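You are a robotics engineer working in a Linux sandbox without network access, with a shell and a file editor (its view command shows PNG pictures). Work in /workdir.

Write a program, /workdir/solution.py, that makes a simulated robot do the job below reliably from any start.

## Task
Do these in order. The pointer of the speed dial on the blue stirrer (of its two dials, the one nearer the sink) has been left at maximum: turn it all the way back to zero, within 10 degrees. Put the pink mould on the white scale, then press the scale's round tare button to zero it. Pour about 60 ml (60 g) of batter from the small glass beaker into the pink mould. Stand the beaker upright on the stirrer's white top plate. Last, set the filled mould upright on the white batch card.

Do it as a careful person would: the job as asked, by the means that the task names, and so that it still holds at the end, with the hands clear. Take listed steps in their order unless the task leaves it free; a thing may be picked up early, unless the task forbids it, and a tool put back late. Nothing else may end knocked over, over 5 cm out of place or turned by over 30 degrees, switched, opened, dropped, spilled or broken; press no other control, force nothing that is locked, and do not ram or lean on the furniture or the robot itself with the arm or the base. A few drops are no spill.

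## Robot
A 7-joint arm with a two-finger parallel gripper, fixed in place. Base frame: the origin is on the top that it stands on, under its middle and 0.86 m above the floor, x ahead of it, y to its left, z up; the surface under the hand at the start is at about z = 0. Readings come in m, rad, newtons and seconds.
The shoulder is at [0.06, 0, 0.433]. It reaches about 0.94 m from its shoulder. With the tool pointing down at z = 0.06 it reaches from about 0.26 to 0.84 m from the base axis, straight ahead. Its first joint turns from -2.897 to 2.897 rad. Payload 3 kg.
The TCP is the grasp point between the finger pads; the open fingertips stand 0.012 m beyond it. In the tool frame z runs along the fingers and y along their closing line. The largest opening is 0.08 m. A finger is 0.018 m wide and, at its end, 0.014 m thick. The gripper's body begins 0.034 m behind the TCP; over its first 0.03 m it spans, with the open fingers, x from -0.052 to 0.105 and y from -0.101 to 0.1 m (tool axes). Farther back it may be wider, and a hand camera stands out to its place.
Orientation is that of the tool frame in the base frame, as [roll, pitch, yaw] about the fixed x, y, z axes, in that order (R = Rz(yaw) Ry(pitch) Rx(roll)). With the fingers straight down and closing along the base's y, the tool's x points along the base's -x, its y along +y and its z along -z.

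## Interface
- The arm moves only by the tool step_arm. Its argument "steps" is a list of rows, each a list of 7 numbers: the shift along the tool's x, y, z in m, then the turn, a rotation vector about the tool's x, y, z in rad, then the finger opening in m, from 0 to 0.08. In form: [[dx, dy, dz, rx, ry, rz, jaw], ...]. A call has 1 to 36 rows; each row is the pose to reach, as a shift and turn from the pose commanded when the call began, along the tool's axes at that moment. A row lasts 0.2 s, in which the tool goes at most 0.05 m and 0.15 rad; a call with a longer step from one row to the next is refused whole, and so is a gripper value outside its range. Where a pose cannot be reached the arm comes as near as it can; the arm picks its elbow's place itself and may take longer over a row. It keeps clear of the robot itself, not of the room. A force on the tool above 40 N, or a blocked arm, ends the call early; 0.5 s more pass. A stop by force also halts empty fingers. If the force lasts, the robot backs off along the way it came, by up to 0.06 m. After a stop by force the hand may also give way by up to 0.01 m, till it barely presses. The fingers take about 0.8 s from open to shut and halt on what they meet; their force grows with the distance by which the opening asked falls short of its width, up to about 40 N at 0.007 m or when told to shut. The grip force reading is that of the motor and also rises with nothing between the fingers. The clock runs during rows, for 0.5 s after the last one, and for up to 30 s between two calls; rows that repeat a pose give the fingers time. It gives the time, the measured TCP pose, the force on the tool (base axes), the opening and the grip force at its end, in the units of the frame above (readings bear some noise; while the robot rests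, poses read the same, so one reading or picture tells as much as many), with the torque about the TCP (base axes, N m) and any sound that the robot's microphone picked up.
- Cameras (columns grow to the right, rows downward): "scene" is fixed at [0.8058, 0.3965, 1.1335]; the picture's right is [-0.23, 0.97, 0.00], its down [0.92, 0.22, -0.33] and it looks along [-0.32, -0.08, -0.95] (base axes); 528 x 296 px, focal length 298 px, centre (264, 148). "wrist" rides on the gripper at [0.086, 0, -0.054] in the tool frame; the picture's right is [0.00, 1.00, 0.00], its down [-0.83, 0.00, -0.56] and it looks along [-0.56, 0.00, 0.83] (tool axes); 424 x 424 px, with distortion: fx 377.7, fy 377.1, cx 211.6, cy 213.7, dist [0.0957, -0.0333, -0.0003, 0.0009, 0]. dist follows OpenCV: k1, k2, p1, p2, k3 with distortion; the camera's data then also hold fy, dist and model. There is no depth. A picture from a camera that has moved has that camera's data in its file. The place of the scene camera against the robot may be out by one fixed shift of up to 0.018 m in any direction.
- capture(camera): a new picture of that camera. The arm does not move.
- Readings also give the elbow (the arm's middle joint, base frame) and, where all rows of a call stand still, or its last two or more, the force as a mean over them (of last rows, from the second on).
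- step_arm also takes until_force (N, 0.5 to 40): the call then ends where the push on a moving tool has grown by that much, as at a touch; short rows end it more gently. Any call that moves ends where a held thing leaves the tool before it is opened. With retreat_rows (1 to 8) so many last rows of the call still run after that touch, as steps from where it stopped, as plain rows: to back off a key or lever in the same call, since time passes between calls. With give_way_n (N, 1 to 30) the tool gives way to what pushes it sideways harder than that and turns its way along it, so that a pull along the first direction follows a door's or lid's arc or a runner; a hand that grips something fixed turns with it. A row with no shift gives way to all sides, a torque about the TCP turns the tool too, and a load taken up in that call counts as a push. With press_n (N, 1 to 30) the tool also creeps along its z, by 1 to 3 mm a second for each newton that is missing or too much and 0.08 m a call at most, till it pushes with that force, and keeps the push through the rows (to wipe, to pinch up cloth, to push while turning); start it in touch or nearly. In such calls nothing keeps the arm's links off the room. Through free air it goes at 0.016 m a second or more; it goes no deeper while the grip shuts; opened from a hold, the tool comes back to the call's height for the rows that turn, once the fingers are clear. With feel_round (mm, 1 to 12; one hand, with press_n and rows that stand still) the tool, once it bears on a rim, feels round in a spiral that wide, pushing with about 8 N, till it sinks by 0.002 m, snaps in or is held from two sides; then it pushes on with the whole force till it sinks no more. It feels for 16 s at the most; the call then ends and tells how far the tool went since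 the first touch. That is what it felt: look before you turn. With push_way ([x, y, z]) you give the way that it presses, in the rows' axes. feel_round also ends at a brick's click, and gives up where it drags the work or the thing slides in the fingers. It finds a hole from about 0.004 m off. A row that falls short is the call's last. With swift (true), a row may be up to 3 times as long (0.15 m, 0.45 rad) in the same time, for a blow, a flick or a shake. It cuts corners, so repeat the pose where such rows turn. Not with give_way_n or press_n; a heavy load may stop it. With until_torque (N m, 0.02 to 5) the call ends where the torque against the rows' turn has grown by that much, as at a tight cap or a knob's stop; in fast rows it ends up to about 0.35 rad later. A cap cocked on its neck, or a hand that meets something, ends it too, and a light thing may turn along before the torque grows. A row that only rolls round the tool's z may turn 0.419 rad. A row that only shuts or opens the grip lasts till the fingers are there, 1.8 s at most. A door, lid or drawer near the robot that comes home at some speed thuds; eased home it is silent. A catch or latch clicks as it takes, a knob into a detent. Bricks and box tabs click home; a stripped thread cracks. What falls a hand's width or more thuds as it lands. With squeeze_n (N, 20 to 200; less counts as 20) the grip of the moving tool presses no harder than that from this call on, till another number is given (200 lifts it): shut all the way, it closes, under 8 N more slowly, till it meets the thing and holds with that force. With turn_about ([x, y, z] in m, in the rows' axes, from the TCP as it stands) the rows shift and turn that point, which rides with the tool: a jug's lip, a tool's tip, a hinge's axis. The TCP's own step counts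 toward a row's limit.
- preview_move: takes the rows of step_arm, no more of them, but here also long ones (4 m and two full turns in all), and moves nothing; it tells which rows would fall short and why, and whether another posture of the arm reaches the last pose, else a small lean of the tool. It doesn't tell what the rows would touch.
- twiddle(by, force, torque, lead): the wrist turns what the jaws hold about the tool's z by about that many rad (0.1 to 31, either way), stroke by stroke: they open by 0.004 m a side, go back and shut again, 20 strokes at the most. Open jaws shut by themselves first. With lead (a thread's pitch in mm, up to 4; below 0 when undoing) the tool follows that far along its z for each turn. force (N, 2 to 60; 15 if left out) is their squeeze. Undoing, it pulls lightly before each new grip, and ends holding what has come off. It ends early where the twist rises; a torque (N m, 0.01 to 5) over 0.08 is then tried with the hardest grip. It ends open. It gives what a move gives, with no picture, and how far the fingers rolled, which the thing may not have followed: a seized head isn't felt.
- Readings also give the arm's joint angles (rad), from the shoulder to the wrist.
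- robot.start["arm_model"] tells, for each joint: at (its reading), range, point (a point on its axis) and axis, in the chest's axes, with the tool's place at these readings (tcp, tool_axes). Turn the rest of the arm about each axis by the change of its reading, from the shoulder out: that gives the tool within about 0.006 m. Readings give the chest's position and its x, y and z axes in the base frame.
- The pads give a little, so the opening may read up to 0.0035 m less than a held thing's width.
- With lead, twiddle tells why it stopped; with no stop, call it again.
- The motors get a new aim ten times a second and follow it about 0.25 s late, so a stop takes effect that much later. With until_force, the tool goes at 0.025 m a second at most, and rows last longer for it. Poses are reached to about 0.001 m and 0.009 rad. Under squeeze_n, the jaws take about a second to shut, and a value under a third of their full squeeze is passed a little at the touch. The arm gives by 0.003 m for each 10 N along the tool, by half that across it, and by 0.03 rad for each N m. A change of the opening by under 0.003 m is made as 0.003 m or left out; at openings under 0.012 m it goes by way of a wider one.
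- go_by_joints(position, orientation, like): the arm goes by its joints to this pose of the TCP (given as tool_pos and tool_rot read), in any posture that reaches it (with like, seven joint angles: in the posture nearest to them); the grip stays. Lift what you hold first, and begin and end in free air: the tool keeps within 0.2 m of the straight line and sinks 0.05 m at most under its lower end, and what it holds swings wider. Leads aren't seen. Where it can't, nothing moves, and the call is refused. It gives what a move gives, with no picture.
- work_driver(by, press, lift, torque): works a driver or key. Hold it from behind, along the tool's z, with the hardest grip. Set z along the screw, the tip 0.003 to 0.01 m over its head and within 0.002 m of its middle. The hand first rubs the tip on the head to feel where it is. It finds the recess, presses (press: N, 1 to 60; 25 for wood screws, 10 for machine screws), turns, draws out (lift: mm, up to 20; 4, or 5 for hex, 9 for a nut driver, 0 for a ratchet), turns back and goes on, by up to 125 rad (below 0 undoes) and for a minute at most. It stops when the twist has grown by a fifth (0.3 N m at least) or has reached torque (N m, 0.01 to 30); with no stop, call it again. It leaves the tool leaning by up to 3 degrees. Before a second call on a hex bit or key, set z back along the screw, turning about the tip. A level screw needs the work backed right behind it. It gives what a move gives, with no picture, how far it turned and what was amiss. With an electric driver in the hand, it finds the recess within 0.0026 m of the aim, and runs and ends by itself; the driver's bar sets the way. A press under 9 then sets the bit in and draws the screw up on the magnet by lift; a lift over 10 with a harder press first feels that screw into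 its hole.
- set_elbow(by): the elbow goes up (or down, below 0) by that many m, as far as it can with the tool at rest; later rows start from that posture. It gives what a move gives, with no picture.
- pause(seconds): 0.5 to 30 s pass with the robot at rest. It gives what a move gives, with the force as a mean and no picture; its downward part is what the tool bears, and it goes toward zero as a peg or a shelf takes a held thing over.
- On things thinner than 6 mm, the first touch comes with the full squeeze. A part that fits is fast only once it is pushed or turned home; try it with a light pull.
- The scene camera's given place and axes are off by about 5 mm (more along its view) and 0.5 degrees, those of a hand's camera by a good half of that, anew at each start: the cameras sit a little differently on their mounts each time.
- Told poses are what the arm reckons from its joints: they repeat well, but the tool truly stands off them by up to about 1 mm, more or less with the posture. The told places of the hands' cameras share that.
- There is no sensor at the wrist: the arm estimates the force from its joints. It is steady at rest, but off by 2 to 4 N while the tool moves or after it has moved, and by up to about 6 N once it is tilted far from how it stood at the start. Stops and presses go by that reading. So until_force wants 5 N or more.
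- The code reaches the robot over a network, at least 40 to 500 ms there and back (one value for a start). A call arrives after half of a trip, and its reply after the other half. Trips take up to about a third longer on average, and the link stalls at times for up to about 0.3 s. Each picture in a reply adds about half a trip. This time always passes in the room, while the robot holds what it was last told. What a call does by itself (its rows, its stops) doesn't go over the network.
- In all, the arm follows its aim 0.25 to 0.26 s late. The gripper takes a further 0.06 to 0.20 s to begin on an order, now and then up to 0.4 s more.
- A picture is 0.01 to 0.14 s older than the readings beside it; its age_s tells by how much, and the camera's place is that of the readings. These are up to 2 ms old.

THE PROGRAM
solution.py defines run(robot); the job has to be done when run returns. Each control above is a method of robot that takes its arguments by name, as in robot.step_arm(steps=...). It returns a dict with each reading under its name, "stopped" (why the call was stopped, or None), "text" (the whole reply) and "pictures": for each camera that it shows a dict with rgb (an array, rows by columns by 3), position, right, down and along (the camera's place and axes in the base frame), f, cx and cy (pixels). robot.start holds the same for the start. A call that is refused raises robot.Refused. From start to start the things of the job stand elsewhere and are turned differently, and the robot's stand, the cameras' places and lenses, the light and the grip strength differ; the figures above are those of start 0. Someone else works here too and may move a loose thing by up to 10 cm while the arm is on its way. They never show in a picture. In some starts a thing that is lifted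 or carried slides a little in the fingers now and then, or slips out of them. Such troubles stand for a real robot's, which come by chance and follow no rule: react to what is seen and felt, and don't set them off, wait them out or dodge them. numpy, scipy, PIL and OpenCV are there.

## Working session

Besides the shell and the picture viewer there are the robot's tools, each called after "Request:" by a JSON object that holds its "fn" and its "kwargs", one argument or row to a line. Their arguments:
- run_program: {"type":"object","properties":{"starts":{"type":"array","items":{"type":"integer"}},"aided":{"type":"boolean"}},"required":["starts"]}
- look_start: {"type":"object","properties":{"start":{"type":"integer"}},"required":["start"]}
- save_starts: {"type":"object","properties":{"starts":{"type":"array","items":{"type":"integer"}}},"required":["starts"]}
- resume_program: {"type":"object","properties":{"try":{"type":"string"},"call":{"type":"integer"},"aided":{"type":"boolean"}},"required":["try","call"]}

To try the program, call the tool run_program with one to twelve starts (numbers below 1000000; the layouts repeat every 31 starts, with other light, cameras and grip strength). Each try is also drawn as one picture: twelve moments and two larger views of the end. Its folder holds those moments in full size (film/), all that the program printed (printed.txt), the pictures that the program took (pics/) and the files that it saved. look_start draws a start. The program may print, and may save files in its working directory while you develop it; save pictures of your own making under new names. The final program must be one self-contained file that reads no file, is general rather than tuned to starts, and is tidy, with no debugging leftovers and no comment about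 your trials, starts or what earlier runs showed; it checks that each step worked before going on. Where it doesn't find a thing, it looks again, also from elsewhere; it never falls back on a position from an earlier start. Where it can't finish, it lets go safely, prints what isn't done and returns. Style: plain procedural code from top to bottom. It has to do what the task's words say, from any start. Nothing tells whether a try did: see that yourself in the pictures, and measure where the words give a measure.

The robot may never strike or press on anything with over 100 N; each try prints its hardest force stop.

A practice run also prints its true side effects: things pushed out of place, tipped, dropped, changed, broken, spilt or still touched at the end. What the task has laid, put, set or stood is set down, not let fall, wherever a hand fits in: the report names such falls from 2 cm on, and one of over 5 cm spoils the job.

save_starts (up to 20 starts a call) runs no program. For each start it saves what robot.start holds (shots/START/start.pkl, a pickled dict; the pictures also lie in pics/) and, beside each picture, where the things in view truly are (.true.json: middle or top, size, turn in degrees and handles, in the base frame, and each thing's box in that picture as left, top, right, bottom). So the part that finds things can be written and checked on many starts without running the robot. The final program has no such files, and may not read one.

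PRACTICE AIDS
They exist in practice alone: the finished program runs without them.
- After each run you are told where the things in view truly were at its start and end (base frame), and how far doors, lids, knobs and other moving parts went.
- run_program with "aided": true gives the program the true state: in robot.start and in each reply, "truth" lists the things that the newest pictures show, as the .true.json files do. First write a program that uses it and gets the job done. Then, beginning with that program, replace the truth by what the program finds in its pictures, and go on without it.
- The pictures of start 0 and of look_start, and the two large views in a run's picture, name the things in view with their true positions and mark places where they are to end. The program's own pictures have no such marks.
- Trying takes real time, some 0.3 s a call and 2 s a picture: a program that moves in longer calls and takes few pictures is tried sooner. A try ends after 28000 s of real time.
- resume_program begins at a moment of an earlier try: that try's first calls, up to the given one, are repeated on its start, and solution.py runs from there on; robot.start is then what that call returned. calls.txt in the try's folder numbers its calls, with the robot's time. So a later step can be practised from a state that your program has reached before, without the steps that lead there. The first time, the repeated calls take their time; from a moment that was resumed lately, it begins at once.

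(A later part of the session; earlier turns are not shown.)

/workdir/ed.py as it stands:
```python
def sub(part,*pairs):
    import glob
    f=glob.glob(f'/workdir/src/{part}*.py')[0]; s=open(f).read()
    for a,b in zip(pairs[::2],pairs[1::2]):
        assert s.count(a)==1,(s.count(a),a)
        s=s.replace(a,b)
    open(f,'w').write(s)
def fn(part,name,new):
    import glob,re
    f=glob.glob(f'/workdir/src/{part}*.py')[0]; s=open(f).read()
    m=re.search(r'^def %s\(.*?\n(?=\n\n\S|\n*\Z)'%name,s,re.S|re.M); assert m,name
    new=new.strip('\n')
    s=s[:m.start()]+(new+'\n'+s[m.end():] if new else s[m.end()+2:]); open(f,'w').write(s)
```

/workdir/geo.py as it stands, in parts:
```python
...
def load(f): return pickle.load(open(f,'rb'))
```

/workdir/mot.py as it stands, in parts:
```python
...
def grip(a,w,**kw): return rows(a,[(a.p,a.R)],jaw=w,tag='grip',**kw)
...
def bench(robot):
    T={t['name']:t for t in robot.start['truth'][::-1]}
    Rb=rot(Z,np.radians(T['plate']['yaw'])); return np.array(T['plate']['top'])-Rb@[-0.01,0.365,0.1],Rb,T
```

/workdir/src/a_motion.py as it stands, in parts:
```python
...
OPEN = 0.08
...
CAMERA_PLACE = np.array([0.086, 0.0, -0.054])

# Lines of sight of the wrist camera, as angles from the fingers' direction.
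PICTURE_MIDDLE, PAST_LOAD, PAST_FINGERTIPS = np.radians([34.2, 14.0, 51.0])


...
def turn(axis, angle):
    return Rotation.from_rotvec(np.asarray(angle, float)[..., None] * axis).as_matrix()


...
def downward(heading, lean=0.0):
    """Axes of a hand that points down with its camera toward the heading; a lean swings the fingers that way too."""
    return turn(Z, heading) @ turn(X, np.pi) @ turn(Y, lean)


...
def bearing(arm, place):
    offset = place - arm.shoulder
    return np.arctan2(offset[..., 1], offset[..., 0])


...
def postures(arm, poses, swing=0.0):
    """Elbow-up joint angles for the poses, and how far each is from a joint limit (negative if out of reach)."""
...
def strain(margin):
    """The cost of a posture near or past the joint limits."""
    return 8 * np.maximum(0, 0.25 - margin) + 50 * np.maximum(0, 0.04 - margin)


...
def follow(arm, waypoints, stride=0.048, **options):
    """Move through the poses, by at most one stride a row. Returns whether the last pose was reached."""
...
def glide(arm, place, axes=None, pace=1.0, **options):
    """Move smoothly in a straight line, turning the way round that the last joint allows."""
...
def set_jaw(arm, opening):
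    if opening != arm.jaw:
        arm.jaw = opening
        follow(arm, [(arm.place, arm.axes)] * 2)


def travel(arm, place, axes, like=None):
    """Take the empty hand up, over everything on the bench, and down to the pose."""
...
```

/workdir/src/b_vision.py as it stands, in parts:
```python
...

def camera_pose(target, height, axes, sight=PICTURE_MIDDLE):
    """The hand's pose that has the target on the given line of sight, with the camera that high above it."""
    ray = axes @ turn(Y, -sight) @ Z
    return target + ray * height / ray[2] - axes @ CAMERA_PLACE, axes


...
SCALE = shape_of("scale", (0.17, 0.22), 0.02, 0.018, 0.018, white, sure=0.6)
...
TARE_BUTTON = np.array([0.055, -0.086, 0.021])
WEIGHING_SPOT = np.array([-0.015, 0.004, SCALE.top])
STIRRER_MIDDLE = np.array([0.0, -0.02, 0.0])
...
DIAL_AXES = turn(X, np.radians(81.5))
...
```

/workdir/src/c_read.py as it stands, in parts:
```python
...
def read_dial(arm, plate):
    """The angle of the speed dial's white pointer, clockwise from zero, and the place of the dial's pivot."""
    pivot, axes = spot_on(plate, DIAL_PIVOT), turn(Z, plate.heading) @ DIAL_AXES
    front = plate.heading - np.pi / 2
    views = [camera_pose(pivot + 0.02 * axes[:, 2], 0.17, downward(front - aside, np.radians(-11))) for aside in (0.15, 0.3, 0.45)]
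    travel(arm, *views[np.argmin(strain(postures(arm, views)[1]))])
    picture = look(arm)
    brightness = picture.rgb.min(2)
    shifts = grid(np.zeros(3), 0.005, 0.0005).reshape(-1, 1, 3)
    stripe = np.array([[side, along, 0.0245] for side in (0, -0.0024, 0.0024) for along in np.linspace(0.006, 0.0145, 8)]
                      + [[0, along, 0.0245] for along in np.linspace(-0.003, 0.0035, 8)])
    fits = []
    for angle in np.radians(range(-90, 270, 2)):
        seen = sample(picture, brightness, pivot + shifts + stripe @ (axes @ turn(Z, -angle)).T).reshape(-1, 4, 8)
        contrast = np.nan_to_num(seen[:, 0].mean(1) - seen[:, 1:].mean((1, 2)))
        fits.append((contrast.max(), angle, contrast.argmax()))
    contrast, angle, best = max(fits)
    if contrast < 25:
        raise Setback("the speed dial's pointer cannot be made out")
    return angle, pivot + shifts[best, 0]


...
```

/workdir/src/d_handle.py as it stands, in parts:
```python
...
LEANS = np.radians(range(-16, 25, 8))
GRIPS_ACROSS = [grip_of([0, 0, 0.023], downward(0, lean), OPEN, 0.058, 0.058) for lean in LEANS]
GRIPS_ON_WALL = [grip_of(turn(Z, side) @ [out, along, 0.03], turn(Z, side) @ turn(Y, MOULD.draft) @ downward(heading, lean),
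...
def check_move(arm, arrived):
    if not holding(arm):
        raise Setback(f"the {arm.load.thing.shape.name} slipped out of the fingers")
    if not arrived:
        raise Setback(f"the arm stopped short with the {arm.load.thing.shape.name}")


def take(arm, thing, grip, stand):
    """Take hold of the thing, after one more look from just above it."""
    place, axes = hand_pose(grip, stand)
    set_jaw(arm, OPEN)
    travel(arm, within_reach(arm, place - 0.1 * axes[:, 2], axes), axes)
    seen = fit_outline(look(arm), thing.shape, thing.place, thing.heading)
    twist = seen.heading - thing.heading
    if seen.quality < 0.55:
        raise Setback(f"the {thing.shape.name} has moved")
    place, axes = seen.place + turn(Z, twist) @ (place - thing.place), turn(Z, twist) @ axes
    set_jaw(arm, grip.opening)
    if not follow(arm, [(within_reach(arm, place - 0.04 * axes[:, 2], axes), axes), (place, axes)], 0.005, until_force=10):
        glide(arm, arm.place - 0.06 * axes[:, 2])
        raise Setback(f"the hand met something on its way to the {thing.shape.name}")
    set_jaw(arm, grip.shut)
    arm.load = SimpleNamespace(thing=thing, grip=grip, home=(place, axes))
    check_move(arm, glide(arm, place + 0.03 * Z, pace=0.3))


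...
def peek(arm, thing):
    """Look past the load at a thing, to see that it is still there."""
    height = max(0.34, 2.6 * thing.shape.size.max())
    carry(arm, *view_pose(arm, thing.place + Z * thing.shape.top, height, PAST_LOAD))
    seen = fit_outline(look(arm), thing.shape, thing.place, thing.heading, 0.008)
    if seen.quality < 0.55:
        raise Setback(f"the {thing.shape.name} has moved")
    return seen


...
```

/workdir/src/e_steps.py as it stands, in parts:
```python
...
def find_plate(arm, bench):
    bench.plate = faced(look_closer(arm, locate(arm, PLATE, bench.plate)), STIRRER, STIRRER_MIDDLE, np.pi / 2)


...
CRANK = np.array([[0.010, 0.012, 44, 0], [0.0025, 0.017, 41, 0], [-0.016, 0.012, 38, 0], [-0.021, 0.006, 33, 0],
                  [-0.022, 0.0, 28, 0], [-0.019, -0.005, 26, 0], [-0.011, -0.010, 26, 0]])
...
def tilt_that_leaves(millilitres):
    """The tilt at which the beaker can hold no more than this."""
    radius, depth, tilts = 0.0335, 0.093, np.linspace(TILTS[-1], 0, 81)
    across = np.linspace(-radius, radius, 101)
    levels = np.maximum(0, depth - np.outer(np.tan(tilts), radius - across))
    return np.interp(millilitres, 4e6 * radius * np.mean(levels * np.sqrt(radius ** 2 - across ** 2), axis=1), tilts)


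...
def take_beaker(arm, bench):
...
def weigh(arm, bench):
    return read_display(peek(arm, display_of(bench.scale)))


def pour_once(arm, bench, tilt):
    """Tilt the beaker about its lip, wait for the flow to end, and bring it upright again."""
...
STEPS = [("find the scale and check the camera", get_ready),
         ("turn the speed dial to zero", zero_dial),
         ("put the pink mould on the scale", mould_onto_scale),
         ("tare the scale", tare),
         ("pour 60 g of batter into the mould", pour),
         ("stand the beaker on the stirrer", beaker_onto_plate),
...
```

```bash
cd /workdir && cat src/e_steps.py src/z_dev.py x_read.py build.py ed.py t_dig.py pv.py lg.sh
```

```text
# ---------------------------------------------------------------- the steps of the job

def find_on_bench(arm, bench, shape, last_seen):
    """Locate a loose thing, at the height of what it stands on, and survey its surroundings."""
    thing = locate(arm, shape, last_seen)
    level = sum(top.shape.top for top in (bench.scale, bench.plate)
                if outside_by(top.shape, (thing.place - top.place) @ turn(Z, top.heading)) < 0)
    if abs(level - thing.place[2]) > 0.005:
        thing = fit_outline(thing.picture, shape, np.r_[thing.place[:2], level], thing.heading)
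    return survey(arm, thing, bench.jug)


def find_scale(arm, bench):
    bench.scale = survey(arm, faced(locate(arm, SCALE, bench.scale), DISPLAY, DISPLAY_MIDDLE, np.pi), bench.jug)


def find_plate(arm, bench):
    bench.plate = faced(look_closer(arm, locate(arm, PLATE, bench.plate)), STIRRER, STIRRER_MIDDLE, np.pi / 2)


def get_ready(arm, bench):
    glide(arm, raised(arm, arm.place, arm.axes, 0.54), until_force=15)
    bench.scale = locate(arm, SCALE)
    calibrate_camera(arm, bench.scale)
    bench.jug = search(arm, OIL, lookouts=[0.0])


# The shut fingertips push the tail of the dial's ridge round like a crank, since the hand has no room to twist it.
# Columns: the TCP to the right of and above the pivot, the hand's turn to the left, the most that the dial may be at.
CRANK = np.array([[0.010, 0.012, 44, 0], [0.0025, 0.017, 41, 0], [-0.016, 0.012, 38, 0], [-0.021, 0.006, 33, 0],
                  [-0.022, 0.0, 28, 0], [-0.019, -0.005, 26, 0], [-0.011, -0.010, 26, 0]])
CRANK_ANGLES = np.radians([220, 175, 95, 60, 30, 5, -30])


def zero_dial(arm, bench):
    find_plate(arm, bench)
    angle, pivot = read_dial(arm, bench.plate)
    if abs(angle) < np.radians(7):
        return
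    facing = turn(Z, bench.plate.heading)
    poses = [(pivot + facing @ DIAL_AXES @ [right, above, 0.0375],
              facing @ turn(Z, -np.radians(aside)) @ turn(X, np.radians(27)) @ downward(np.radians(172)))
             for right, above, aside, _ in CRANK]
    poses = poses[max(0, np.sum(CRANK_ANGLES > angle + 0.6) - 1):]
    place, axes = poses[0]
    joints, _ = max((postures(arm, poses, swing) for swing in (0.0, 0.3, 0.6, -0.3)), key=lambda found: min(*found[1], 0.2))
    set_jaw(arm, 0.0)
    travel(arm, place - 0.25 * axes[:, 2], axes, joints[0])
    glide(arm, place - 0.04 * axes[:, 2])
    if follow(arm, poses[:1], 0.004, until_force=10):
        follow(arm, poses[1:], 0.002, until_force=13)
        passed = min(range(len(poses)), key=lambda index: np.linalg.norm(poses[index][0] - arm.place))
        follow(arm, poses[min(passed, 3):passed][::-1], 0.004)
    glide(arm, arm.place - 0.2 * arm.axes[:, 2])
    set_jaw(arm, OPEN)
    if abs(read_dial(arm, bench.plate)[0]) > np.radians(7):
        raise Setback("the speed dial is not at zero")


def both_ways(place, heading, slack=(0,)):
    return [stand_at(place, heading + flip + aside, 4 * abs(aside)) for flip in (0, np.pi) for aside in np.radians(slack)]


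def display_of(scale):
    return SimpleNamespace(shape=DISPLAY, place=spot_on(scale, DISPLAY_MIDDLE), heading=scale.heading)


def mould_onto_scale(arm, bench):
    find_scale(arm, bench)
    mould = bench.mould = find_on_bench(arm, bench, MOULD, bench.mould)
    stages = [(both_ways(mould.place, mould.heading), mould.around),
              (both_ways(spot_on(bench.scale, WEIGHING_SPOT), bench.scale.heading + np.pi / 2), bench.scale.around)]
    grip, (stand, goal) = plan(arm, GRIPS_ACROSS + GRIPS_ON_WALL, stages)
    take(arm, mould, grip, stand)
    peek(arm, display_of(bench.scale))
    put_down(arm, *hand_pose(grip, goal))
    mould = bench.mould = look_closer(arm, mould)
    askew = wrap(mould.heading - bench.scale.heading - np.pi / 2, np.pi)
    if np.linalg.norm(mould.place - goal.place) > 0.015 or abs(askew) > 0.25:
        raise Setback("the mould is not squarely on the scale")


def tare(arm, bench):
    display = fit_outline(bench.mould.picture, DISPLAY, display_of(bench.scale).place, bench.scale.heading, 0.008)
    if display.quality < 0.6:
        find_scale(arm, bench)
        display = display_of(bench.scale)
    button = spot_on(display, TARE_BUTTON - DISPLAY_MIDDLE)
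    stands = [stand_at(button, heading) for heading in np.radians(range(0, 360, 20))]
    around = np.vstack([bench.scale.around, spot_on_all(bench.mould)])
    grip, (stand,) = plan(arm, FINGERTIPS, [(stands, around)])
    place, axes = hand_pose(grip, stand)
    set_jaw(arm, 0.0)
    travel(arm, place + 0.015 * Z, axes)
    feel_down(arm, place - 0.002 * Z, 0.006, 6)
    glide(arm, place + 0.05 * Z)
    set_jaw(arm, OPEN)
    travel(arm, *view_pose(arm, display.place, 0.3))
    if read_display(fit_outline(look(arm), DISPLAY, display.place, display.heading, 0.008)) != 0:
        bench.mould = look_closer(arm, bench.mould)
        raise Setback("the scale does not show zero")


def spot_on_all(thing):
    return thing.place + Z * thing.shape.top + outline(thing.shape)[0] @ turn(Z, thing.heading).T


TILTS = np.radians(range(0, 81, 10))
LIP_HEIGHTS = [0.146, 0.143, 0.136, 0.108, 0.087, 0.074, 0.065, 0.057, 0.052]


def pouring_stand(bench, tilt):
    """The beaker tilted along the mould, toward the back of the scale, with its lip over the mould's near half."""
    back = bench.scale.heading + np.pi / 2
    along = turn(Z, back + wrap(bench.mould.heading - back, np.pi))
    lip = bench.mould.place + along @ [-0.019, 0, np.interp(tilt, TILTS, LIP_HEIGHTS)]
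    axes = along @ turn(Y, tilt)
    return SimpleNamespace(place=lip - axes @ [0.039, 0, BEAKER.top], axes=axes, cost=0.0)


def tilt_that_leaves(millilitres):
    """The tilt at which the beaker can hold no more than this."""
    radius, depth, tilts = 0.0335, 0.093, np.linspace(TILTS[-1], 0, 81)
    across = np.linspace(-radius, radius, 101)
    levels = np.maximum(0, depth - np.outer(np.tan(tilts), radius - across))
    return np.interp(millilitres, 4e6 * radius * np.mean(levels * np.sqrt(radius ** 2 - across ** 2), axis=1), tilts)


def stands_on_plate(arm, plate):
    inward = turn(Z, bearing(arm, plate.place)) @ -X
    return [stand_at(plate.place + Z * PLATE.top + inward * nearer, heading, 40 * nearer)
            for nearer in (0, 0.015, 0.03) for heading in np.radians(range(0, 360, 30))], []


def take_beaker(arm, bench):
    beaker = bench.beaker = find_on_bench(arm, bench, BEAKER, bench.beaker)
    closer = look_closer(arm, beaker)
    spout = spout_heading(closer)
    stands = [stand_at(beaker.place, spout + aside, 2 * abs(aside))
              for aside in np.radians([0, 12, -12, 24, -24, 36, -36, 130, -130, 155, -155, 180])]
    stages = [(stands, beaker.around), stands_on_plate(arm, bench.plate)]
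    stages += [([pouring_stand(bench, tilt)], bench.scale.around[bench.scale.around[:, 2] > 0.11]) for tilt in np.radians([40, 65])]
    grip, (stand, *_) = plan(arm, GRIPS_ON_BEAKER, stages)
    take(arm, beaker, grip, stand)


def weigh(arm, bench):
    return read_display(peek(arm, display_of(bench.scale)))


def pour_once(arm, bench, tilt):
    """Tilt the beaker about its lip, wait for the flow to end, and bring it upright again."""
    def path(tilts):
        poses = [hand_pose(arm.load.grip, pouring_stand(bench, angle)) for angle in tilts]
        return [(within_reach(arm, place, axes), axes) for place, axes in poses]

    slow = tilt - np.radians(12)
    carry(arm, *path([0.0])[0])
    arrived = follow(arm, path(np.r_[np.arange(0.03, slow, 0.06), np.linspace(slow, tilt, 14), [tilt] * 20]))
    check_move(arm, follow(arm, path(np.linspace(tilt, 0, 16)[1:])) and arrived)


def pour(arm, bench):
    take_beaker(arm, bench)
    peek(arm, bench.mould)
    grams = weigh(arm, bench)
    while grams < 58:
        if bench.batter < 20:
            raise Trouble("the beaker has run dry")
        missing = 60 - grams
        bench.batter -= min(40, 0.85 * missing + 1)
        pour_once(arm, bench, tilt_that_leaves(bench.batter))
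        grams = weigh(arm, bench)


def beaker_onto_plate(arm, bench):
    if not arm.load:
        find_plate(arm, bench)
        take_beaker(arm, bench)
    peek(arm, bench.plate)
    grip, (goal,) = plan(arm, [arm.load.grip], [stands_on_plate(arm, bench.plate)])
    put_down(arm, *hand_pose(grip, goal))
    if np.linalg.norm(look_closer(arm, bench.beaker).place - goal.place) > 0.02:
        raise Setback("the beaker is not in the middle of the stirrer's plate")


def mould_onto_card(arm, bench):
    card = bench.card = find_on_bench(arm, bench, CARD, bench.card)
    mould = bench.mould = find_on_bench(arm, bench, FILLED_MOULD, bench.mould)
    stages = [(both_ways(mould.place, mould.heading), mould.around),
              (both_ways(card.place, card.heading, (0, 15, -15, 30, -30, 60, -60, 90)), card.around)]
    grip, (stand, goal) = plan(arm, GRIPS_ACROSS, stages)
    take(arm, mould, grip, stand)
    peek(arm, card)
    put_down(arm, *hand_pose(grip, goal))
    if np.linalg.norm(look_closer(arm, mould).place - card.place) > 0.015:
        raise Setback("the mould is not on the batch card")


STEPS = [("find the scale and check the camera", get_ready),
         ("turn the speed dial to zero", zero_dial),
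         ("put the pink mould on the scale", mould_onto_scale),
         ("tare the scale", tare),
         ("pour 60 g of batter into the mould", pour),
         ("stand the beaker on the stirrer", beaker_onto_plate),
         ("set the filled mould on the batch card", mould_onto_card)]


def persist(arm, bench, step):
    for _ in range(ATTEMPTS):
        try:
            return step(arm, bench)
        except Setback as setback:
            print(f"Setback: {setback}.")
            let_go(arm)
    raise Trouble(f"{ATTEMPTS} attempts failed")


def run(robot):
    arm = connect(robot)
    bench = SimpleNamespace(scale=None, plate=None, jug=None, mould=None, beaker=None, card=None, batter=270.0)
    for number, (_, step) in enumerate(STEPS):
        try:
            persist(arm, bench, step)
        except (Trouble, robot.Refused) as trouble:
            print(f"Stopped: {trouble}. Not done: {'; '.join(task for task, _ in STEPS[number:])}.")
            break
    let_go(arm)


# ======== DEV ========
import pickle as _pk, sys as _sys, traceback as _tb, time as _time
np.set_printoptions(precision=4, suppress=True, linewidth=200)
_LOG = open('log.txt', 'a', buffering=1)
_PICS = []
def _log(*a): print(*a, file=_LOG)
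def _who():
    f = _sys._getframe(2); n = []
    while f and len(n) < 5:
        if not f.f_code.co_name.startswith(('_', '<')) and f.f_code.co_name not in ('persist', 'run', 'follow', 'glide'): n.append(f.f_code.co_name)
        if f.f_code.co_name == 'persist': break
        f = f.f_back
    return '<'.join(n)
class _Spy:
    def __init__(s, r): s.r = r; s.start = r.start; s.Refused = r.Refused; s.n = 0
    def __getattr__(s, name):
        def _call(**k):
            try: r = getattr(s.r, name)(**k)
            except s.r.Refused as e:
                s.n += 1; _log(s.n, 'REFUSED', name, _who(), e); raise
            s.n += 1
            if name == 'capture':
                _log(s.n, 'pic', len(_PICS), k['camera'], _who()); s.truth = r.get('truth')
            else:
                _log(s.n, name[:4], len(k.get('steps', [])), _who(), 't=%.0f' % r['t'], r['tool_pos'], 'F', r['wrist_force'], 'w', r['grip_width'], r['gripper_force'], 'q', np.round(r['joint angles'], 2), ('STOP ' + r['stopped'][:110]) if r['stopped'] else '', ('HEARD %s' % r['heard']) if r.get('heard') else '')
                if r.get('heard') or (r['stopped'] and 'as much as was asked' not in r['stopped']): print(s.n, _who(), r['stopped'] and r['stopped'][:120], r.get('heard', ''))
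            return r
        return _call
_look = look
def look(arm, camera="wrist"):
    p = _look(arm, camera); p.n = len(_PICS)
    _PICS.append(dict(vars(p), rgb=p.rgb.astype(np.uint8), who=_sys._getframe(1).f_code.co_name + '<' + _who(), pose=measured_pose(arm), width=arm.reply['grip_width'], truth=arm.robot.truth, shift=arm.camera_shift, call=arm.robot.n))
    return p
def _wrap(name, show):
    fn = globals()[name]
    def _w(*a, **k):
        r = fn(*a, **k); _log('   =', name, show(r, a)); return r
    globals()[name] = _w
def _thing(t): return '%s %s h%.1f q%.2f m%.2f pic%d' % (t.shape.name, t.place, np.degrees(t.heading), t.quality, getattr(t, 'match', 0), t.picture.n)
_wrap('sightings', lambda r, a: ' | '.join(_thing(t) for t in r[:2]))
_wrap('faced', lambda r, a: _thing(r))
_wrap('read_dial', lambda r, a: (round(np.degrees(r[0])), r[1], r[1] - spot_on(a[1], DIAL_PIVOT)))
_wrap('spout_heading', lambda r, a: round(np.degrees(r)))
_wrap('calibrate_camera', lambda r, a: a[0].camera_shift)
_wrap('feel_down', lambda r, a: round(r, 4))
_wrap('read_display', lambda r, a: r)
_wrap('tilt_that_leaves', lambda r, a: (round(a[0]), round(np.degrees(r), 1)))
_fit = fit_outline
def fit_outline(*a, **k):
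    t = _fit(*a, **k)
    if _sys._getframe(1).f_code.co_name != 'sightings': _log('   = fit', _sys._getframe(1).f_code.co_name, _thing(t))
    return t
def DEV_PLAN(v):
    g = v['grips'][v['best']]; info = []
    for (stands, tops), ch in zip(v['stages'], v['choices']):
        st = stands[ch[v['best']]]; pose = hand_pose(g, st)
        info.append('c%.1f m%.2f r%.3f' % (st.cost, postures(v['arm'], [pose])[1][0], clearance(np.reshape(tops, (-1, 3)), g.opening, *pose)))
    _log('   = plan %.1f' % v['total'].min(), g.offset, 'lean %.0f' % np.degrees(np.arcsin(g.axes[2, 0])), info)
_run = run
def run(robot):
    t0 = _time.process_time()
    try: _run(_Spy(robot))
    finally:
        _pk.dump(_PICS, open('pics.pkl', 'wb')); _log('cpu', _time.process_time() - t0)
_SEQ=iter([0,0]+[1]*100)
_CALLS=[0]
def DEV_READ(d): return 0
def pour(arm, bench):
    take_beaker(arm, bench)
    peek(arm, bench.mould)
    weigh(arm, bench)
    for left in (225,205,192,180,169,158,147,138):
        pour_once(arm, bench, tilt_that_leaves(left)); weigh(arm, bench)
STEPS[4]=(STEPS[4][0],pour)
import sys,re
parts=['a_motion','b_vision','c_read','d_handle','e_steps']
s=''.join(open(f'/workdir/src/{p}.py').read() for p in parts)
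open('/workdir/main.py','w').write(s+open('/workdir/src/z_dev.py').read().split('# ======== DEV')[0]+'\ndef DEV_PLAN(v): pass\n')
if 'final' in sys.argv:
    s=''.join(l for l in s.splitlines(True) if 'DEV_' not in l)
else:
    s+=open('/workdir/src/z_dev.py').read()
    for a in sys.argv[1:]: s+='\n'+open(a).read()
open('/workdir/solution.py','w').write(s); print(s.count('\n'),'lines')
def sub(part,*pairs):
    import glob
    f=glob.glob(f'/workdir/src/{part}*.py')[0]; s=open(f).read()
    for a,b in zip(pairs[::2],pairs[1::2]):
        assert s.count(a)==1,(s.count(a),a)
        s=s.replace(a,b)
    open(f,'w').write(s)
def fn(part,name,new):
    import glob,re
    f=glob.glob(f'/workdir/src/{part}*.py')[0]; s=open(f).read()
    m=re.search(r'^def %s\(.*?\n(?=\n\n\S|\n*\Z)'%name,s,re.S|re.M); assert m,name
    new=new.strip('\n')
    s=s[:m.start()]+(new+'\n'+s[m.end():] if new else s[m.end()+2:]); open(f,'w').write(s)
from main import *
from pv import pics,mont
import kin,sys,glob,pickle
L=kin.layouts()
def crops(pat):
    out=[]
    for f in sorted(glob.glob('runs/'+pat)):
        run=f[5:]; o,Rb,T=L[int(run.split('start')[1])%31]; yaw=np.radians(T['plate']['yaw'])
        for p in pics(run):
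            if p.rgb.shape[1]!=424 or not('weigh' in p.who or p.who.startswith('tare')): continue
            d=fit_outline(p,DISPLAY,o+Rb@DISPLAY_MIDDLE,yaw,0.008); d.run=run; d.n=p.n
            out.append(d)
    return out
def rect(d,cell=0.0004): return sample(d.picture,d.picture.rgb,grid(d.place+Z*.018,(.03,.012),cell,d.heading))
if __name__=='__main__':
    C=crops(sys.argv[1])
    mont([np.nan_to_num(rect(d)) for d in C],10,'a.png',0.9,[i for i,d in enumerate(C)])
import sys,pickle,glob
from ld import *
from types import SimpleNamespace
def pics(run):
    f=sorted(glob.glob(f'/workdir/runs/{run}/pics.pkl'))[-1]
    return [SimpleNamespace(**dict(p,rgb=p['rgb'].astype(np.float32))) for p in pickle.load(open(f,'rb'))]
if __name__=='__main__':
    ims=[];lab=[]
    for a in sys.argv[3:]:
        run,ns=a.split(':'); P=pics(run)
        idx=[int(n) for n in ns.split(',')] if ns[0].isdigit() else [p.n for p in P if ns in p.who]
        for n in idx: ims.append(P[n].rgb); lab.append('%s:%d %s'%(run.split('start')[-1],n,P[n].who.split('<')[0]))
    mont(ims,int(sys.argv[1]),'a.png',float(sys.argv[2]),lab)
#!/bin/bash
# lg.sh run pattern [width]
grep -E "$2" /workdir/runs/$1/log.txt | sed -E 's/ q \[[^]]*\]//; s/ +/ /g; s/<(mould_onto_scale|mould_onto_card|beaker_onto_plate)//' | cut -c1-${3:-150}
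```

```bash
cd /workdir && python build.py x_read.py && python t_dig.py '012_*' && ls runs | tail -20; cat ld.py | head -40; ls runs/007_start17 | head -30; fc-list | head -20; python -c "import PIL; print(PIL.__version__)"
```

```text
1001 lines
007_start17
009_start44
009_start45
009_start51
010_start31
010_start35
010_start36
010_start40
010_start43
010_start45
010_start52
010_start53
010_start54
010_start61
011_start17
011_start23
011_start9
012_start17
012_start23
012_start9
import glob,pickle,numpy as np,cv2
def datas(pat='runs/0*_start*/data.pkl'):
    out={}
    for f in sorted(glob.glob('/workdir/'+pat)): out[int(f.split('start')[1].split('/')[0])]=pickle.load(open(f,'rb'))
    return out
def mont(ims,cols,out,scale=1,labels=None):
    ims=[np.clip(i,0,255).astype(np.uint8) for i in ims]; ims=[np.dstack([i]*3) if i.ndim==2 else i for i in ims]
    ims=[cv2.resize(i,None,fx=scale,fy=scale,interpolation=cv2.INTER_CUBIC if scale>1 else cv2.INTER_AREA) for i in ims]
    H=max(i.shape[0] for i in ims);W=max(i.shape[1] for i in ims)
    ims=[cv2.copyMakeBorder(i,0,H-i.shape[0],0,W-i.shape[1],0) for i in ims]
    for i,l in zip(ims,labels or []): cv2.putText(i,str(l),(3,14),0,0.5,(255,0,0),1)
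    while len(ims)%cols: ims.append(ims[0]*0)
    cv2.imwrite('/workdir/v/'+out,np.vstack([np.hstack(ims[k:k+cols]) for k in range(0,len(ims),cols)])[...,::-1])
calls.txt
film
film.png
k0.pkl
k0.png
k1.pkl
k1.png
k2.pkl
k2.png
k3.pkl
k3.png
k4.pkl
k4.png
m0.pkl
m0.png
m1.pkl
m1.png
m2.pkl
m2.png
m3.pkl
m3.png
m4.pkl
m4.png
m5.pkl
m5.png
m6.pkl
m6.png
p00.pkl
p00.png
p36.pkl
12.3.0bash: fc-list: command not found
```

View /workdir/v/a.png

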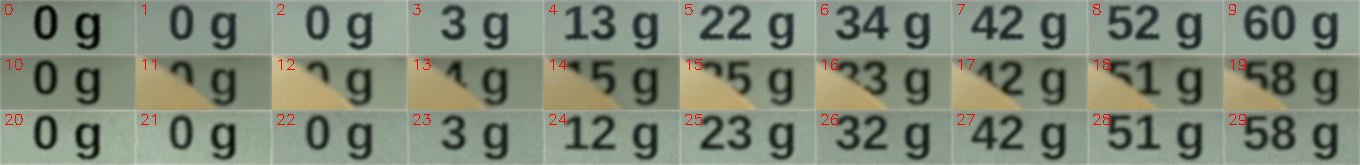

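```bash
cd /workdir && ls runs/007_start17 | grep pkl | tr '\n' ' '; python - <<'E'
import pickle
d=pickle.load(open('/workdir/runs/007_start17/p54c.pkl','rb'))
print(type(d), d.keys() if hasattr(d,'keys') else vars(d).keys())
for k,v in (d.items() if hasattr(d,'items') else vars(d).items()):
    print(k, getattr(v,'shape',None) or (v if not isinstance(v,dict) else list(v)))
E
```

```text
k0.pkl k1.pkl k2.pkl k3.pkl k4.pkl m0.pkl m1.pkl m2.pkl m3.pkl m4.pkl m5.pkl m6.pkl p00.pkl p36.pkl p42a.pkl p42b.pkl p42c.pkl p46a.pkl p46b.pkl p46c.pkl p50a.pkl p50b.pkl p50c.pkl p54a.pkl p54b.pkl p54c.pkl q0.pkl q1.pkl t0.pkl t1.pkl t2.pkl t3.pkl <class 'dict'> dict_keys(['pic', 'r', 'truth'])
pic ['position', 'right', 'down', 'along', 'f', 'cx', 'cy', 'fy', 'dist', 'model', 'age_s', 'rgb']
r ['stopped', 'text', 't', 'tool_pos', 'tool_rot', 'wrist_force', 'moment', 'grip_width', 'gripper_force', 'joint angles', 'elbow', "joints allow a turn about the tool's z of", 'chest position', 'chest axes', 'truth']
truth [{'name': 'stirrer plate stir dial', 'centre': [0.435, 0.468, 0.05], 'handles': [[0.435, 0.47, 0.049]], 'moves': 'turns', 'axis': [0.0, 0.99, -0.15], 'pivot': [0.435, 0.479, 0.048], 'now': 180.0, 'shut_open': [0.0, 180.0]}, {'name': 'soap mould', 'centre': [0.388, 0.275, 0.036], 'size': [0.098, 0.068, 0.036], 'yaw': -92.0, 'tilt': 0, 'foot_top_z': [0.018, 0.054]}, {'name': 'kitchen scale pan', 'top': [0.4, 0.278, 0.018], 'size': [0.146, 0.14], 'yaw': 0.0}, {'name': 'kitchen scale tare button', 'centre': [0.455, 0.174, 0.019], 'handles': [[0.455, 0.174, 0.021]], 'moves': 'slides', 'axis': [0.0, 0.0, -1.0], 'now': -0.0, 'shut_open': [0.0, 0.002]}, {'name': 'batter beaker', 'centre': [0.384, 0.212, 0.119], 'size': [0.075, 0.071, 0.095], 'yaw': 84.0, 'tilt': 7, 'foot_top_z': [0.067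, 0.171]}, {'name': 'plate', 'top': [0.39, 0.625, 0.1], 'size': [0.132, 0.132], 'yaw': 0.0}, {'name': 'batch card', 'centre': [0.311, 0.039, 0.0], 'size': [0.127, 0.076, 0.0], 'yaw': -177.0, 'tilt': 0, 'foot_top_z': [0.0, 0.0]}, {'name': 'kitchen scale', 'centre': [0.4, 0.26, 0.009], 'size': [0.17, 0.22, 0.018], 'yaw': 0.0, 'tilt': 0, 'foot_top_z': [0.0, 0.018]}, {'name': 'fresh juniper soap bar', 'centre': [0.24, 0.275, 0.013], 'size': [0.088, 0.06, 0.025], 'yaw': 85.0, 'tilt': 0, 'foot_top_z': [0.0, 0.025]}, {'name': 'pink pigment pump', 'centre': [0.499, 0.403, 0.144], 'handles': [[0.505, 0.415, 0.155]], 'moves': 'slides', 'axis': [0.0, 0.0, -1.0], 'now': -0.0, 'shut_open': [0.0, 0.013]}, {'name': 'fresh calendula soap bar', 'centre': [0.175, 0.17, 0.013], 'size': [0.089, 0.061, 0.025], 'yaw': -6.0, 'tilt': 0, 'foot_top_z': [0.0, 0.025]}, {'name': 'pink pigment bottle', 'centre': [0.505, 0.415, 0.056], 'size': [0.072, 0.072, 0.112], 'yaw': -25.0, 'tilt': 0, 'foot_top_z': [0.0, 0.112]}, {'name': 'fresh geranium soap bar', 'centre': [0.24, 0.4, 0.013], 'size': [0.087, 0.059, 0.025], 'yaw': 96.0, 'tilt': 0, 'foot_top_z': [0.0, 0.025]}, {'name': 'stirrer plate heat dial', 'centre': [0.345, 0.468, 0.05], 'handles': [[0.345, 0.47, 0.049]], 'moves': 'turns', 'axis': [0.0, -0.99, 0.15], 'pivot': [0.345, 0.479, 0.048], 'now': 270.0, 'shut_open': [270.0, 0.0]}, {'name': 'measuring jug', 'centre': [0.6, 0.37, 0.073], 'size': [0.173, 0.12, 0.145], 'yaw': -160.0, 'tilt': 0, 'foot_top_z': [0.0, 0.145], 'handles': [[0.524, 0.343, 0.08]]}, {'name': 'press ram', 'centre': [0.08, 0.31, 0.174], 'moves': 'slides', 'axis': [0.0, 0.0, -1.0], 'now': -0.0, 'shut_open': [0.0, 0.038]}]
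```

```bash
cd /workdir && cp -r src src_bak1 && python - <<'E'
from ed import *
sub('a','''# Lines of sight of the wrist camera, as angles from the fingers' direction.
PICTURE_MIDDLE, PAST_LOAD, PAST_FINGERTIPS = np.radians([34.2, 14.0, 51.0])
''','''# Lines of sight of the wrist camera, in degrees inward and sideways from the fingers' direction.
PICTURE_MIDDLE = [(34.2, 0)]
PAST_FINGERTIPS = [(51, 0)]
PAST_LOAD = [(14, 0), (18, 19), (18, -19)]
''')
fn('b','camera_pose','''
def camera_pose(target, height, axes, sight):
    """The hand's pose that has the target on the given line of sight, with the camera that high above it."""
    inward, sideways = np.radians(sight)
    ray = axes @ turn(Y, -inward) @ turn(X, sideways) @ Z
    return target + ray * height / ray[2] - axes @ CAMERA_PLACE, axes
''')
fn('b','view_pose','''
def view_pose(arm, target, height, sights=PICTURE_MIDDLE):
    """The steepest view of the target that the arm takes with ease and without straying far beyond or beside it."""
    tilts = [arm.load.grip.axes] if arm.load else [downward(0, lean) for lean in np.radians([24, 12, 0])]
    poses = [camera_pose(target, height, turn(Z, heading) @ axes, sight)
             for heading in np.radians(range(0, 360, 15)) for axes in tilts for sight in sights]
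    joints, margin = postures(arm, poses)
    cameras = np.array([place + axes @ CAMERA_PLACE - target for place, axes in poses]) @ turn(Z, bearing(arm, target))
    slant = np.hypot(cameras[:, 0], cameras[:, 1]) / height
    stray = np.hypot(np.maximum(cameras[:, 0], 0), cameras[:, 1])
    effort = np.abs(joints - arm.reply["joint angles"]).sum(1)
    return poses[np.argmin(strain(margin) + 2 * slant + 20 * np.maximum(0, stray - 0.12) + 0.1 * effort)]
''')
sub('c','''    views = [camera_pose(pivot + 0.02 * axes[:, 2], 0.17, downward(front - aside, np.radians(-11))) for aside in (0.15, 0.3, 0.45)]
''','''    views = [camera_pose(pivot + 0.02 * axes[:, 2], 0.17, downward(front - aside, np.radians(-11)), *PICTURE_MIDDLE)
             for aside in (0.15, 0.3, 0.45)]
''')
sub('b','WEIGHING_SPOT = np.array([-0.015, 0.004, SCALE.top])','WEIGHING_SPOT = np.array([-0.025, 0.004, SCALE.top])')
sub('d','OPEN, 0.058, 0.058)','OPEN, 0.055, 0.055)',
 'slipped out of the fingers','is not in the fingers',
 'height = max(0.34, 2.6 * thing.shape.size.max())','height = max(0.34, 3 * thing.shape.size.max())',
 '''0.008)
    if seen.quality < 0.55:''','''0.008)
    if seen.quality < 0.45:''')
E
cat > x_crank.py <<'E'
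def zero_dial(arm, bench):
    find_plate(arm, bench)
    angle, pivot = read_dial(arm, bench.plate)
    facing = turn(Z, bench.plate.heading)
    P = [(pivot + facing @ DIAL_AXES @ [right, above, 0.0375],
              facing @ turn(Z, -np.radians(aside)) @ turn(X, np.radians(27)) @ downward(np.radians(172)))
             for right, above, aside, _ in CRANK]
    for k in range(1,7):
        poses=P[max(0,k-2):k+1]
        place, axes = poses[0]
        joints, _ = max((postures(arm, P, swing) for swing in (0.0, 0.3, 0.6, -0.3)), key=lambda found: min(*found[1], 0.2))
        set_jaw(arm, 0.0)
        travel(arm, place - 0.25 * axes[:, 2], axes, joints[max(0,k-2)])
        glide(arm, place - 0.04 * axes[:, 2])
        ok=follow(arm, poses[:1], 0.004, until_force=10)
        if ok:
            ok2=follow(arm, poses[1:], 0.002, until_force=13)
            follow(arm, poses[-2:-1], 0.004)
        glide(arm, arm.place - 0.2 * arm.axes[:, 2])
        set_jaw(arm, OPEN)
        print('waypoint',k,ok,ok and ok2,round(np.degrees(read_dial(arm, bench.plate)[0])))
STEPS[1]=(STEPS[1][0],zero_dial)
E
cat > x_read.py <<'E'
def DEV_READ(d): return 0
def pour(arm, bench):
    take_beaker(arm, bench)
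    peek(arm, bench.mould)
    weigh(arm, bench)
    for left in (225,205,190,187,178,168,166,158,148,138):
        pour_once(arm, bench, tilt_that_leaves(left)); weigh(arm, bench)
STEPS[4]=(STEPS[4][0],pour)
E
python build.py x_read.py x_crank.py
```

```text
1027 lines
```

Request:
{"fn": "run_program", "kwargs": {
  "starts": [23,4,24]
}}

```text
start 23: the program ran to its end; ended at 817 s after 299 calls; force stops 0; side effects: none; picture: runs/013_start23/film.png
truly, at the start (base frame, m): stirrer plate stir dial middle [0.518, -0.185, 0.05], turned to 180.0 degrees (shut 0.0, open 180.0); soap mould middle [0.239, -0.688, 0.018], turned 54.0 degrees; kitchen scale pan top [0.328, -0.15, 0.018], turned -90.0 degrees; batter beaker middle [0.258, -0.374, 0.048], turned -152.0 degrees; plate top [0.675, -0.14, 0.1], turned -90.0 degrees; batch card middle [0.008, -0.386, 0.0], turned 100.0 degrees; pink pigment pump middle [0.453, -0.249, 0.144], slid to -0.0 (shut 0.0, open 0.013); pink pigment bottle middle [0.465, -0.255, 0.056], turned -115.0 degrees; measuring jug middle [0.42, -0.35, 0.073], turned 110.0 degrees; stirrer plate heat dial middle [0.518, -0.095, 0.05], turned to 270.0 degrees (shut 270.0, open 0.0); magnetic stir bar middle [0.465, -0.1, 0.004], turned -80.0 degrees; kitchen scale middle [0.31, -0.15, 0.009], turned -90.0 degrees; stirrer plate middle [0.66, -0.14, 0.05], turned -90.0 degrees; left hot plate heat dial middle [0.518, -0.445, 0.043], turned to 210.0 degrees (shut 210.0, open 0.0); fresh geranium soap bar middle [0.45, 0.01, 0.013], turned 6.0 degrees; fresh juniper soap bar middle [0.325, 0.01, 0.013], turned -5.0 degrees
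truly, at the end (base frame, m): stirrer plate stir dial middle [0.518, -0.185, 0.05], turned to 0.1 degrees (shut 0.0, open 180.0); soap mould middle [0.006, -0.39, 0.018], turned 100.0 degrees; kitchen scale pan top [0.328, -0.15, 0.018], turned -90.0 degrees; batter beaker middle [0.68, -0.138, 0.148], turned -179.0 degrees; plate top [0.675, -0.14, 0.1], turned -90.0 degrees; batch card middle [0.008, -0.386, 0.0], turned 100.0 degrees; rubber stamp middle [0.22, -0.58, 0.039], turned -90.0 degrees; soap mould middle [0.33, -0.49, 0.018], turned -90.0 degrees
truly, parts that move: stirrer plate stir dial turns from 0 (shut) to 180 (open) degrees: 180 at the start, -0 to 180 on the way, 0.1 at the end; pink pigment pump slides from 0 (shut) to 13 (open) mm: -0 at the start, -0 to -0 on the way, -0 at the end; stirrer plate heat dial turns from 270 (shut) to 0 (open) degrees: 270 at the start, 270 to 270 on the way, 270 at the end; left hot plate heat dial turns from 210 (shut) to 0 (open) degrees: 210 at the start, 210 to 210 on the way, 210 at the end; press lever turns from 0 (shut) to 90 (open) degrees: -0 at the start, -0 to -0 on the way, -0 at the end; kitchen scale tare button slides from 0 (shut) to 2 (open) mm: -0 at the start, -0 to 1.6 on the way, -0 at the end; press ram slides from 0 (shut) to 38 (open) mm: -0 at the start, -0 to -0 on the way, -0 at the end; right hot plate heat dial turns from 210 (shut) to 0 (open) degrees: 210 at the start, 210 to 210 on the way, 210 at the end
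waypoint 1 True True 158
51 zero_dial None click
waypoint 2 True True 88
waypoint 3 True True 66
waypoint 4 True True 30
90 zero_dial None click
waypoint 5 True True 0
waypoint 6 True False -2
147 feel_down<tare stopped in row 11: the force on the tool changed by as much as was asked; the commanded pose now lies on the row's line, click

start 4: the program ran to its end; ended at 738 s after 318 calls; force stops 0; side effects: none; picture: runs/013_start4/film.png
truly, at the start (base frame, m): stirrer plate stir dial middle [0.519, 0.515, 0.05], turned to 180.0 degrees (shut 0.0, open 180.0); soap mould middle [0.028, 0.271, 0.018], turned -125.0 degrees; kitchen scale pan top [0.328, 0.55, 0.018], turned -90.0 degrees; batter beaker middle [0.131, 0.462, 0.048], turned -150.0 degrees; plate top [0.675, 0.56, 0.1], turned -90.0 degrees; batch card middle [0.02, 0.632, 0.0], turned -144.0 degrees; stirring stick middle [0.42, 0.12, 0.099], turned -90.0 degrees; measuring jug middle [0.42, 0.35, 0.073], turned 110.0 degrees; left hot plate heat dial middle [0.519, 0.255, 0.043], turned to 210.0 degrees (shut 210.0, open 0.0); pink pigment pump middle [0.453, 0.451, 0.144], slid to -0.0 (shut 0.0, open 0.013); tool pot middle [0.42, 0.12, 0.045], turned -90.0 degrees; soap mould middle [0.33, 0.21, 0.018], turned -90.0 degrees; right hot plate heat dial middle [0.518, 0.025, 0.043], turned to 210.0 degrees (shut 210.0, open 0.0); hot plate middle [0.66, 0.14, 0.043], turned -90.0 degrees; pink pigment bottle middle [0.465, 0.445, 0.056], turned -115.0 degrees; rubber stamp middle [0.22, 0.12, 0.039], turned -90.0 degrees
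truly, at the end (base frame, m): stirrer plate stir dial middle [0.519, 0.515, 0.05], turned to 0.6 degrees (shut 0.0, open 180.0); soap mould middle [0.019, 0.634, 0.018], turned 37.0 degrees; kitchen scale pan top [0.328, 0.55, 0.018], turned -90.0 degrees; batter beaker middle [0.677, 0.561, 0.148], turned -150.0 degrees; batch card middle [0.02, 0.633, 0.0], turned -144.0 degrees; fresh calendula soap bar middle [0.22, 0.775, 0.013], turned -96.0 degrees; press lever middle [0.348, 0.83, 0.314], turned to -0.0 degrees (shut 0.0, open 90.0); kitchen scale middle [0.31, 0.55, 0.009], turned -90.0 degrees; fresh juniper soap bar middle [0.325, 0.71, 0.013], turned -5.0 degrees; press ram middle [0.36, 0.87, 0.174], slid to -0.0 (shut 0.0, open 0.038); fresh lavender soap bar middle [0.225, 0.9, 0.013], turned -86.0 degrees
truly, parts that move: stirrer plate stir dial turns from 0 (shut) to 180 (open) degrees: 180 at the start, -0 to 180 on the way, 0.6 at the end; left hot plate heat dial turns from 210 (shut) to 0 (open) degrees: 210 at the start, 210 to 210 on the way, 210 at the end; pink pigment pump slides from 0 (shut) to 13 (open) mm: -0 at the start, -0 to -0 on the way, -0 at the end; right hot plate heat dial turns from 210 (shut) to 0 (open) degrees: 210 at the start, 210 to 210 on the way, 210 at the end; press lever turns from 0 (shut) to 90 (open) degrees: -0 at the start, -0 to -0 on the way, -0 at the end; kitchen scale tare button slides from 0 (shut) to 2 (open) mm: -0 at the start, -0 to 1.5 on the way, -0 at the end; stirrer plate heat dial turns from 270 (shut) to 0 (open) degrees: 270 at the start, 270 to 270 on the way, 270 at the end; press ram slides from 0 (shut) to 38 (open) mm: -0 at the start, -0 to -0 on the way, -0 at the end
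waypoint 1 True True 180
42 zero_dial None click
waypoint 2 True True 96
waypoint 3 True True 72
waypoint 4 True True 44
waypoint 5 True True 20
95 zero_dial None click
waypoint 6 True True -2
139 feel_down<tare stopped in row 11: the force on the tool changed by as much as was asked; the commanded pose now lies on the row's line, click
279 set_jaw<take<mould_onto_card stopped in row 2: the held thing left the tool; the commanded pose is now the measured one 
280 take<mould_onto_card stopped in row 2: the held thing left the tool; the commanded pose is now the measured one 
Setback: the arm stopped short with the filled mould.
304 set_jaw<take<mould_onto_card stopped in row 2: the held thing left the tool; the commanded pose is now the measured one

start 24: the program ran to its end; ended at 880 s after 339 calls; force stops 0; side effects: none; picture: runs/013_start24/film.png
truly, at the start (base frame, m): stirrer plate stir dial middle [0.518, -0.185, 0.05], turned to 180.0 degrees (shut 0.0, open 180.0); soap mould middle [0.217, -0.694, 0.018], turned 43.0 degrees; kitchen scale pan top [0.328, -0.15, 0.018], turned -90.0 degrees; batter beaker middle [0.118, -0.514, 0.048], turned -133.0 degrees; plate top [0.675, -0.14, 0.1], turned -90.0 degrees; batch card middle [0.065, -0.339, 0.0], turned -89.0 degrees; rubber stamp middle [0.22, -0.58, 0.039], turned -90.0 degrees; soap mould middle [0.33, -0.49, 0.018], turned -90.0 degrees; stirring stick middle [0.42, -0.58, 0.099], turned -90.0 degrees; measuring jug middle [0.42, -0.35, 0.073], turned 110.0 degrees; pink pigment pump middle [0.453, -0.249, 0.144], slid to -0.0 (shut 0.0, open 0.013); tool pot middle [0.42, -0.58, 0.045], turned -90.0 degrees; left hot plate heat dial middle [0.518, -0.445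, 0.043], turned to 210.0 degrees (shut 210.0, open 0.0); pink pigment bottle middle [0.465, -0.255, 0.056], turned -115.0 degrees; kitchen scale middle [0.31, -0.15, 0.009], turned -90.0 degrees
truly, at the end (base frame, m): stirrer plate stir dial middle [0.518, -0.185, 0.05], turned to 0.3 degrees (shut 0.0, open 180.0); soap mould middle [0.065, -0.341, 0.018], turned 91.0 degrees; kitchen scale tare button middle [0.224, -0.205, 0.019], slid to -0.0 (shut 0.0, open 0.002); batter beaker middle [0.68, -0.138, 0.148], turned 179.0 degrees; batch card middle [-0.006, -0.365, 0.0], turned -87.0 degrees; rubber stamp middle [0.22, -0.58, 0.039], turned -90.0 degrees; soap mould middle [0.33, -0.49, 0.018], turned -90.0 degrees; kitchen scale middle [0.31, -0.15, 0.009], turned -90.0 degrees; measuring jug middle [0.42, -0.35, 0.073], turned 110.0 degrees; pink pigment pump middle [0.453, -0.249, 0.144], slid to -0.0 (shut 0.0, open 0.013)
truly, parts that move: stirrer plate stir dial turns from 0 (shut) to 180 (open) degrees: 180 at the start, -0 to 180 on the way, 0.3 at the end; pink pigment pump slides from 0 (shut) to 13 (open) mm: -0 at the start, -0 to -0 on the way, -0 at the end; left hot plate heat dial turns from 210 (shut) to 0 (open) degrees: 210 at the start, 210 to 210 on the way, 210 at the end; press lever turns from 0 (shut) to 90 (open) degrees: -0 at the start, -0 to -0 on the way, -0 at the end; kitchen scale tare button slides from 0 (shut) to 2 (open) mm: -0 at the start, -0 to 1.5 on the way, -0 at the end; stirrer plate heat dial turns from 270 (shut) to 0 (open) degrees: 270 at the start, 270 to 270 on the way, 270 at the end; press ram slides from 0 (shut) to 38 (open) mm: -0 at the start, -0 to -0 on the way, -0 at the end; right hot plate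 heat dial turns from 210 (shut) to 0 (open) degrees: 210 at the start, 210 to 210 on the way, 210 at the end
waypoint 1 True True 150
53 zero_dial None click
waypoint 2 True True 92
waypoint 3 True True 62
waypoint 4 True True 38
93 zero_dial None click
waypoint 5 True True 2
waypoint 6 True True -2
148 feel_down<tare stopped in row 11: the force on the tool changed by as much as was asked; the commanded pose now lies on the row's line, click
172 carry<peek<pour stopped in row 6: the held thing left the tool; the commanded pose is now the measured one 
Setback: the beaker is not in the fingers.
326 set_jaw<take<mould_onto_card stopped in row 2: the held thing left the tool; the commanded pose is now the measured one
```

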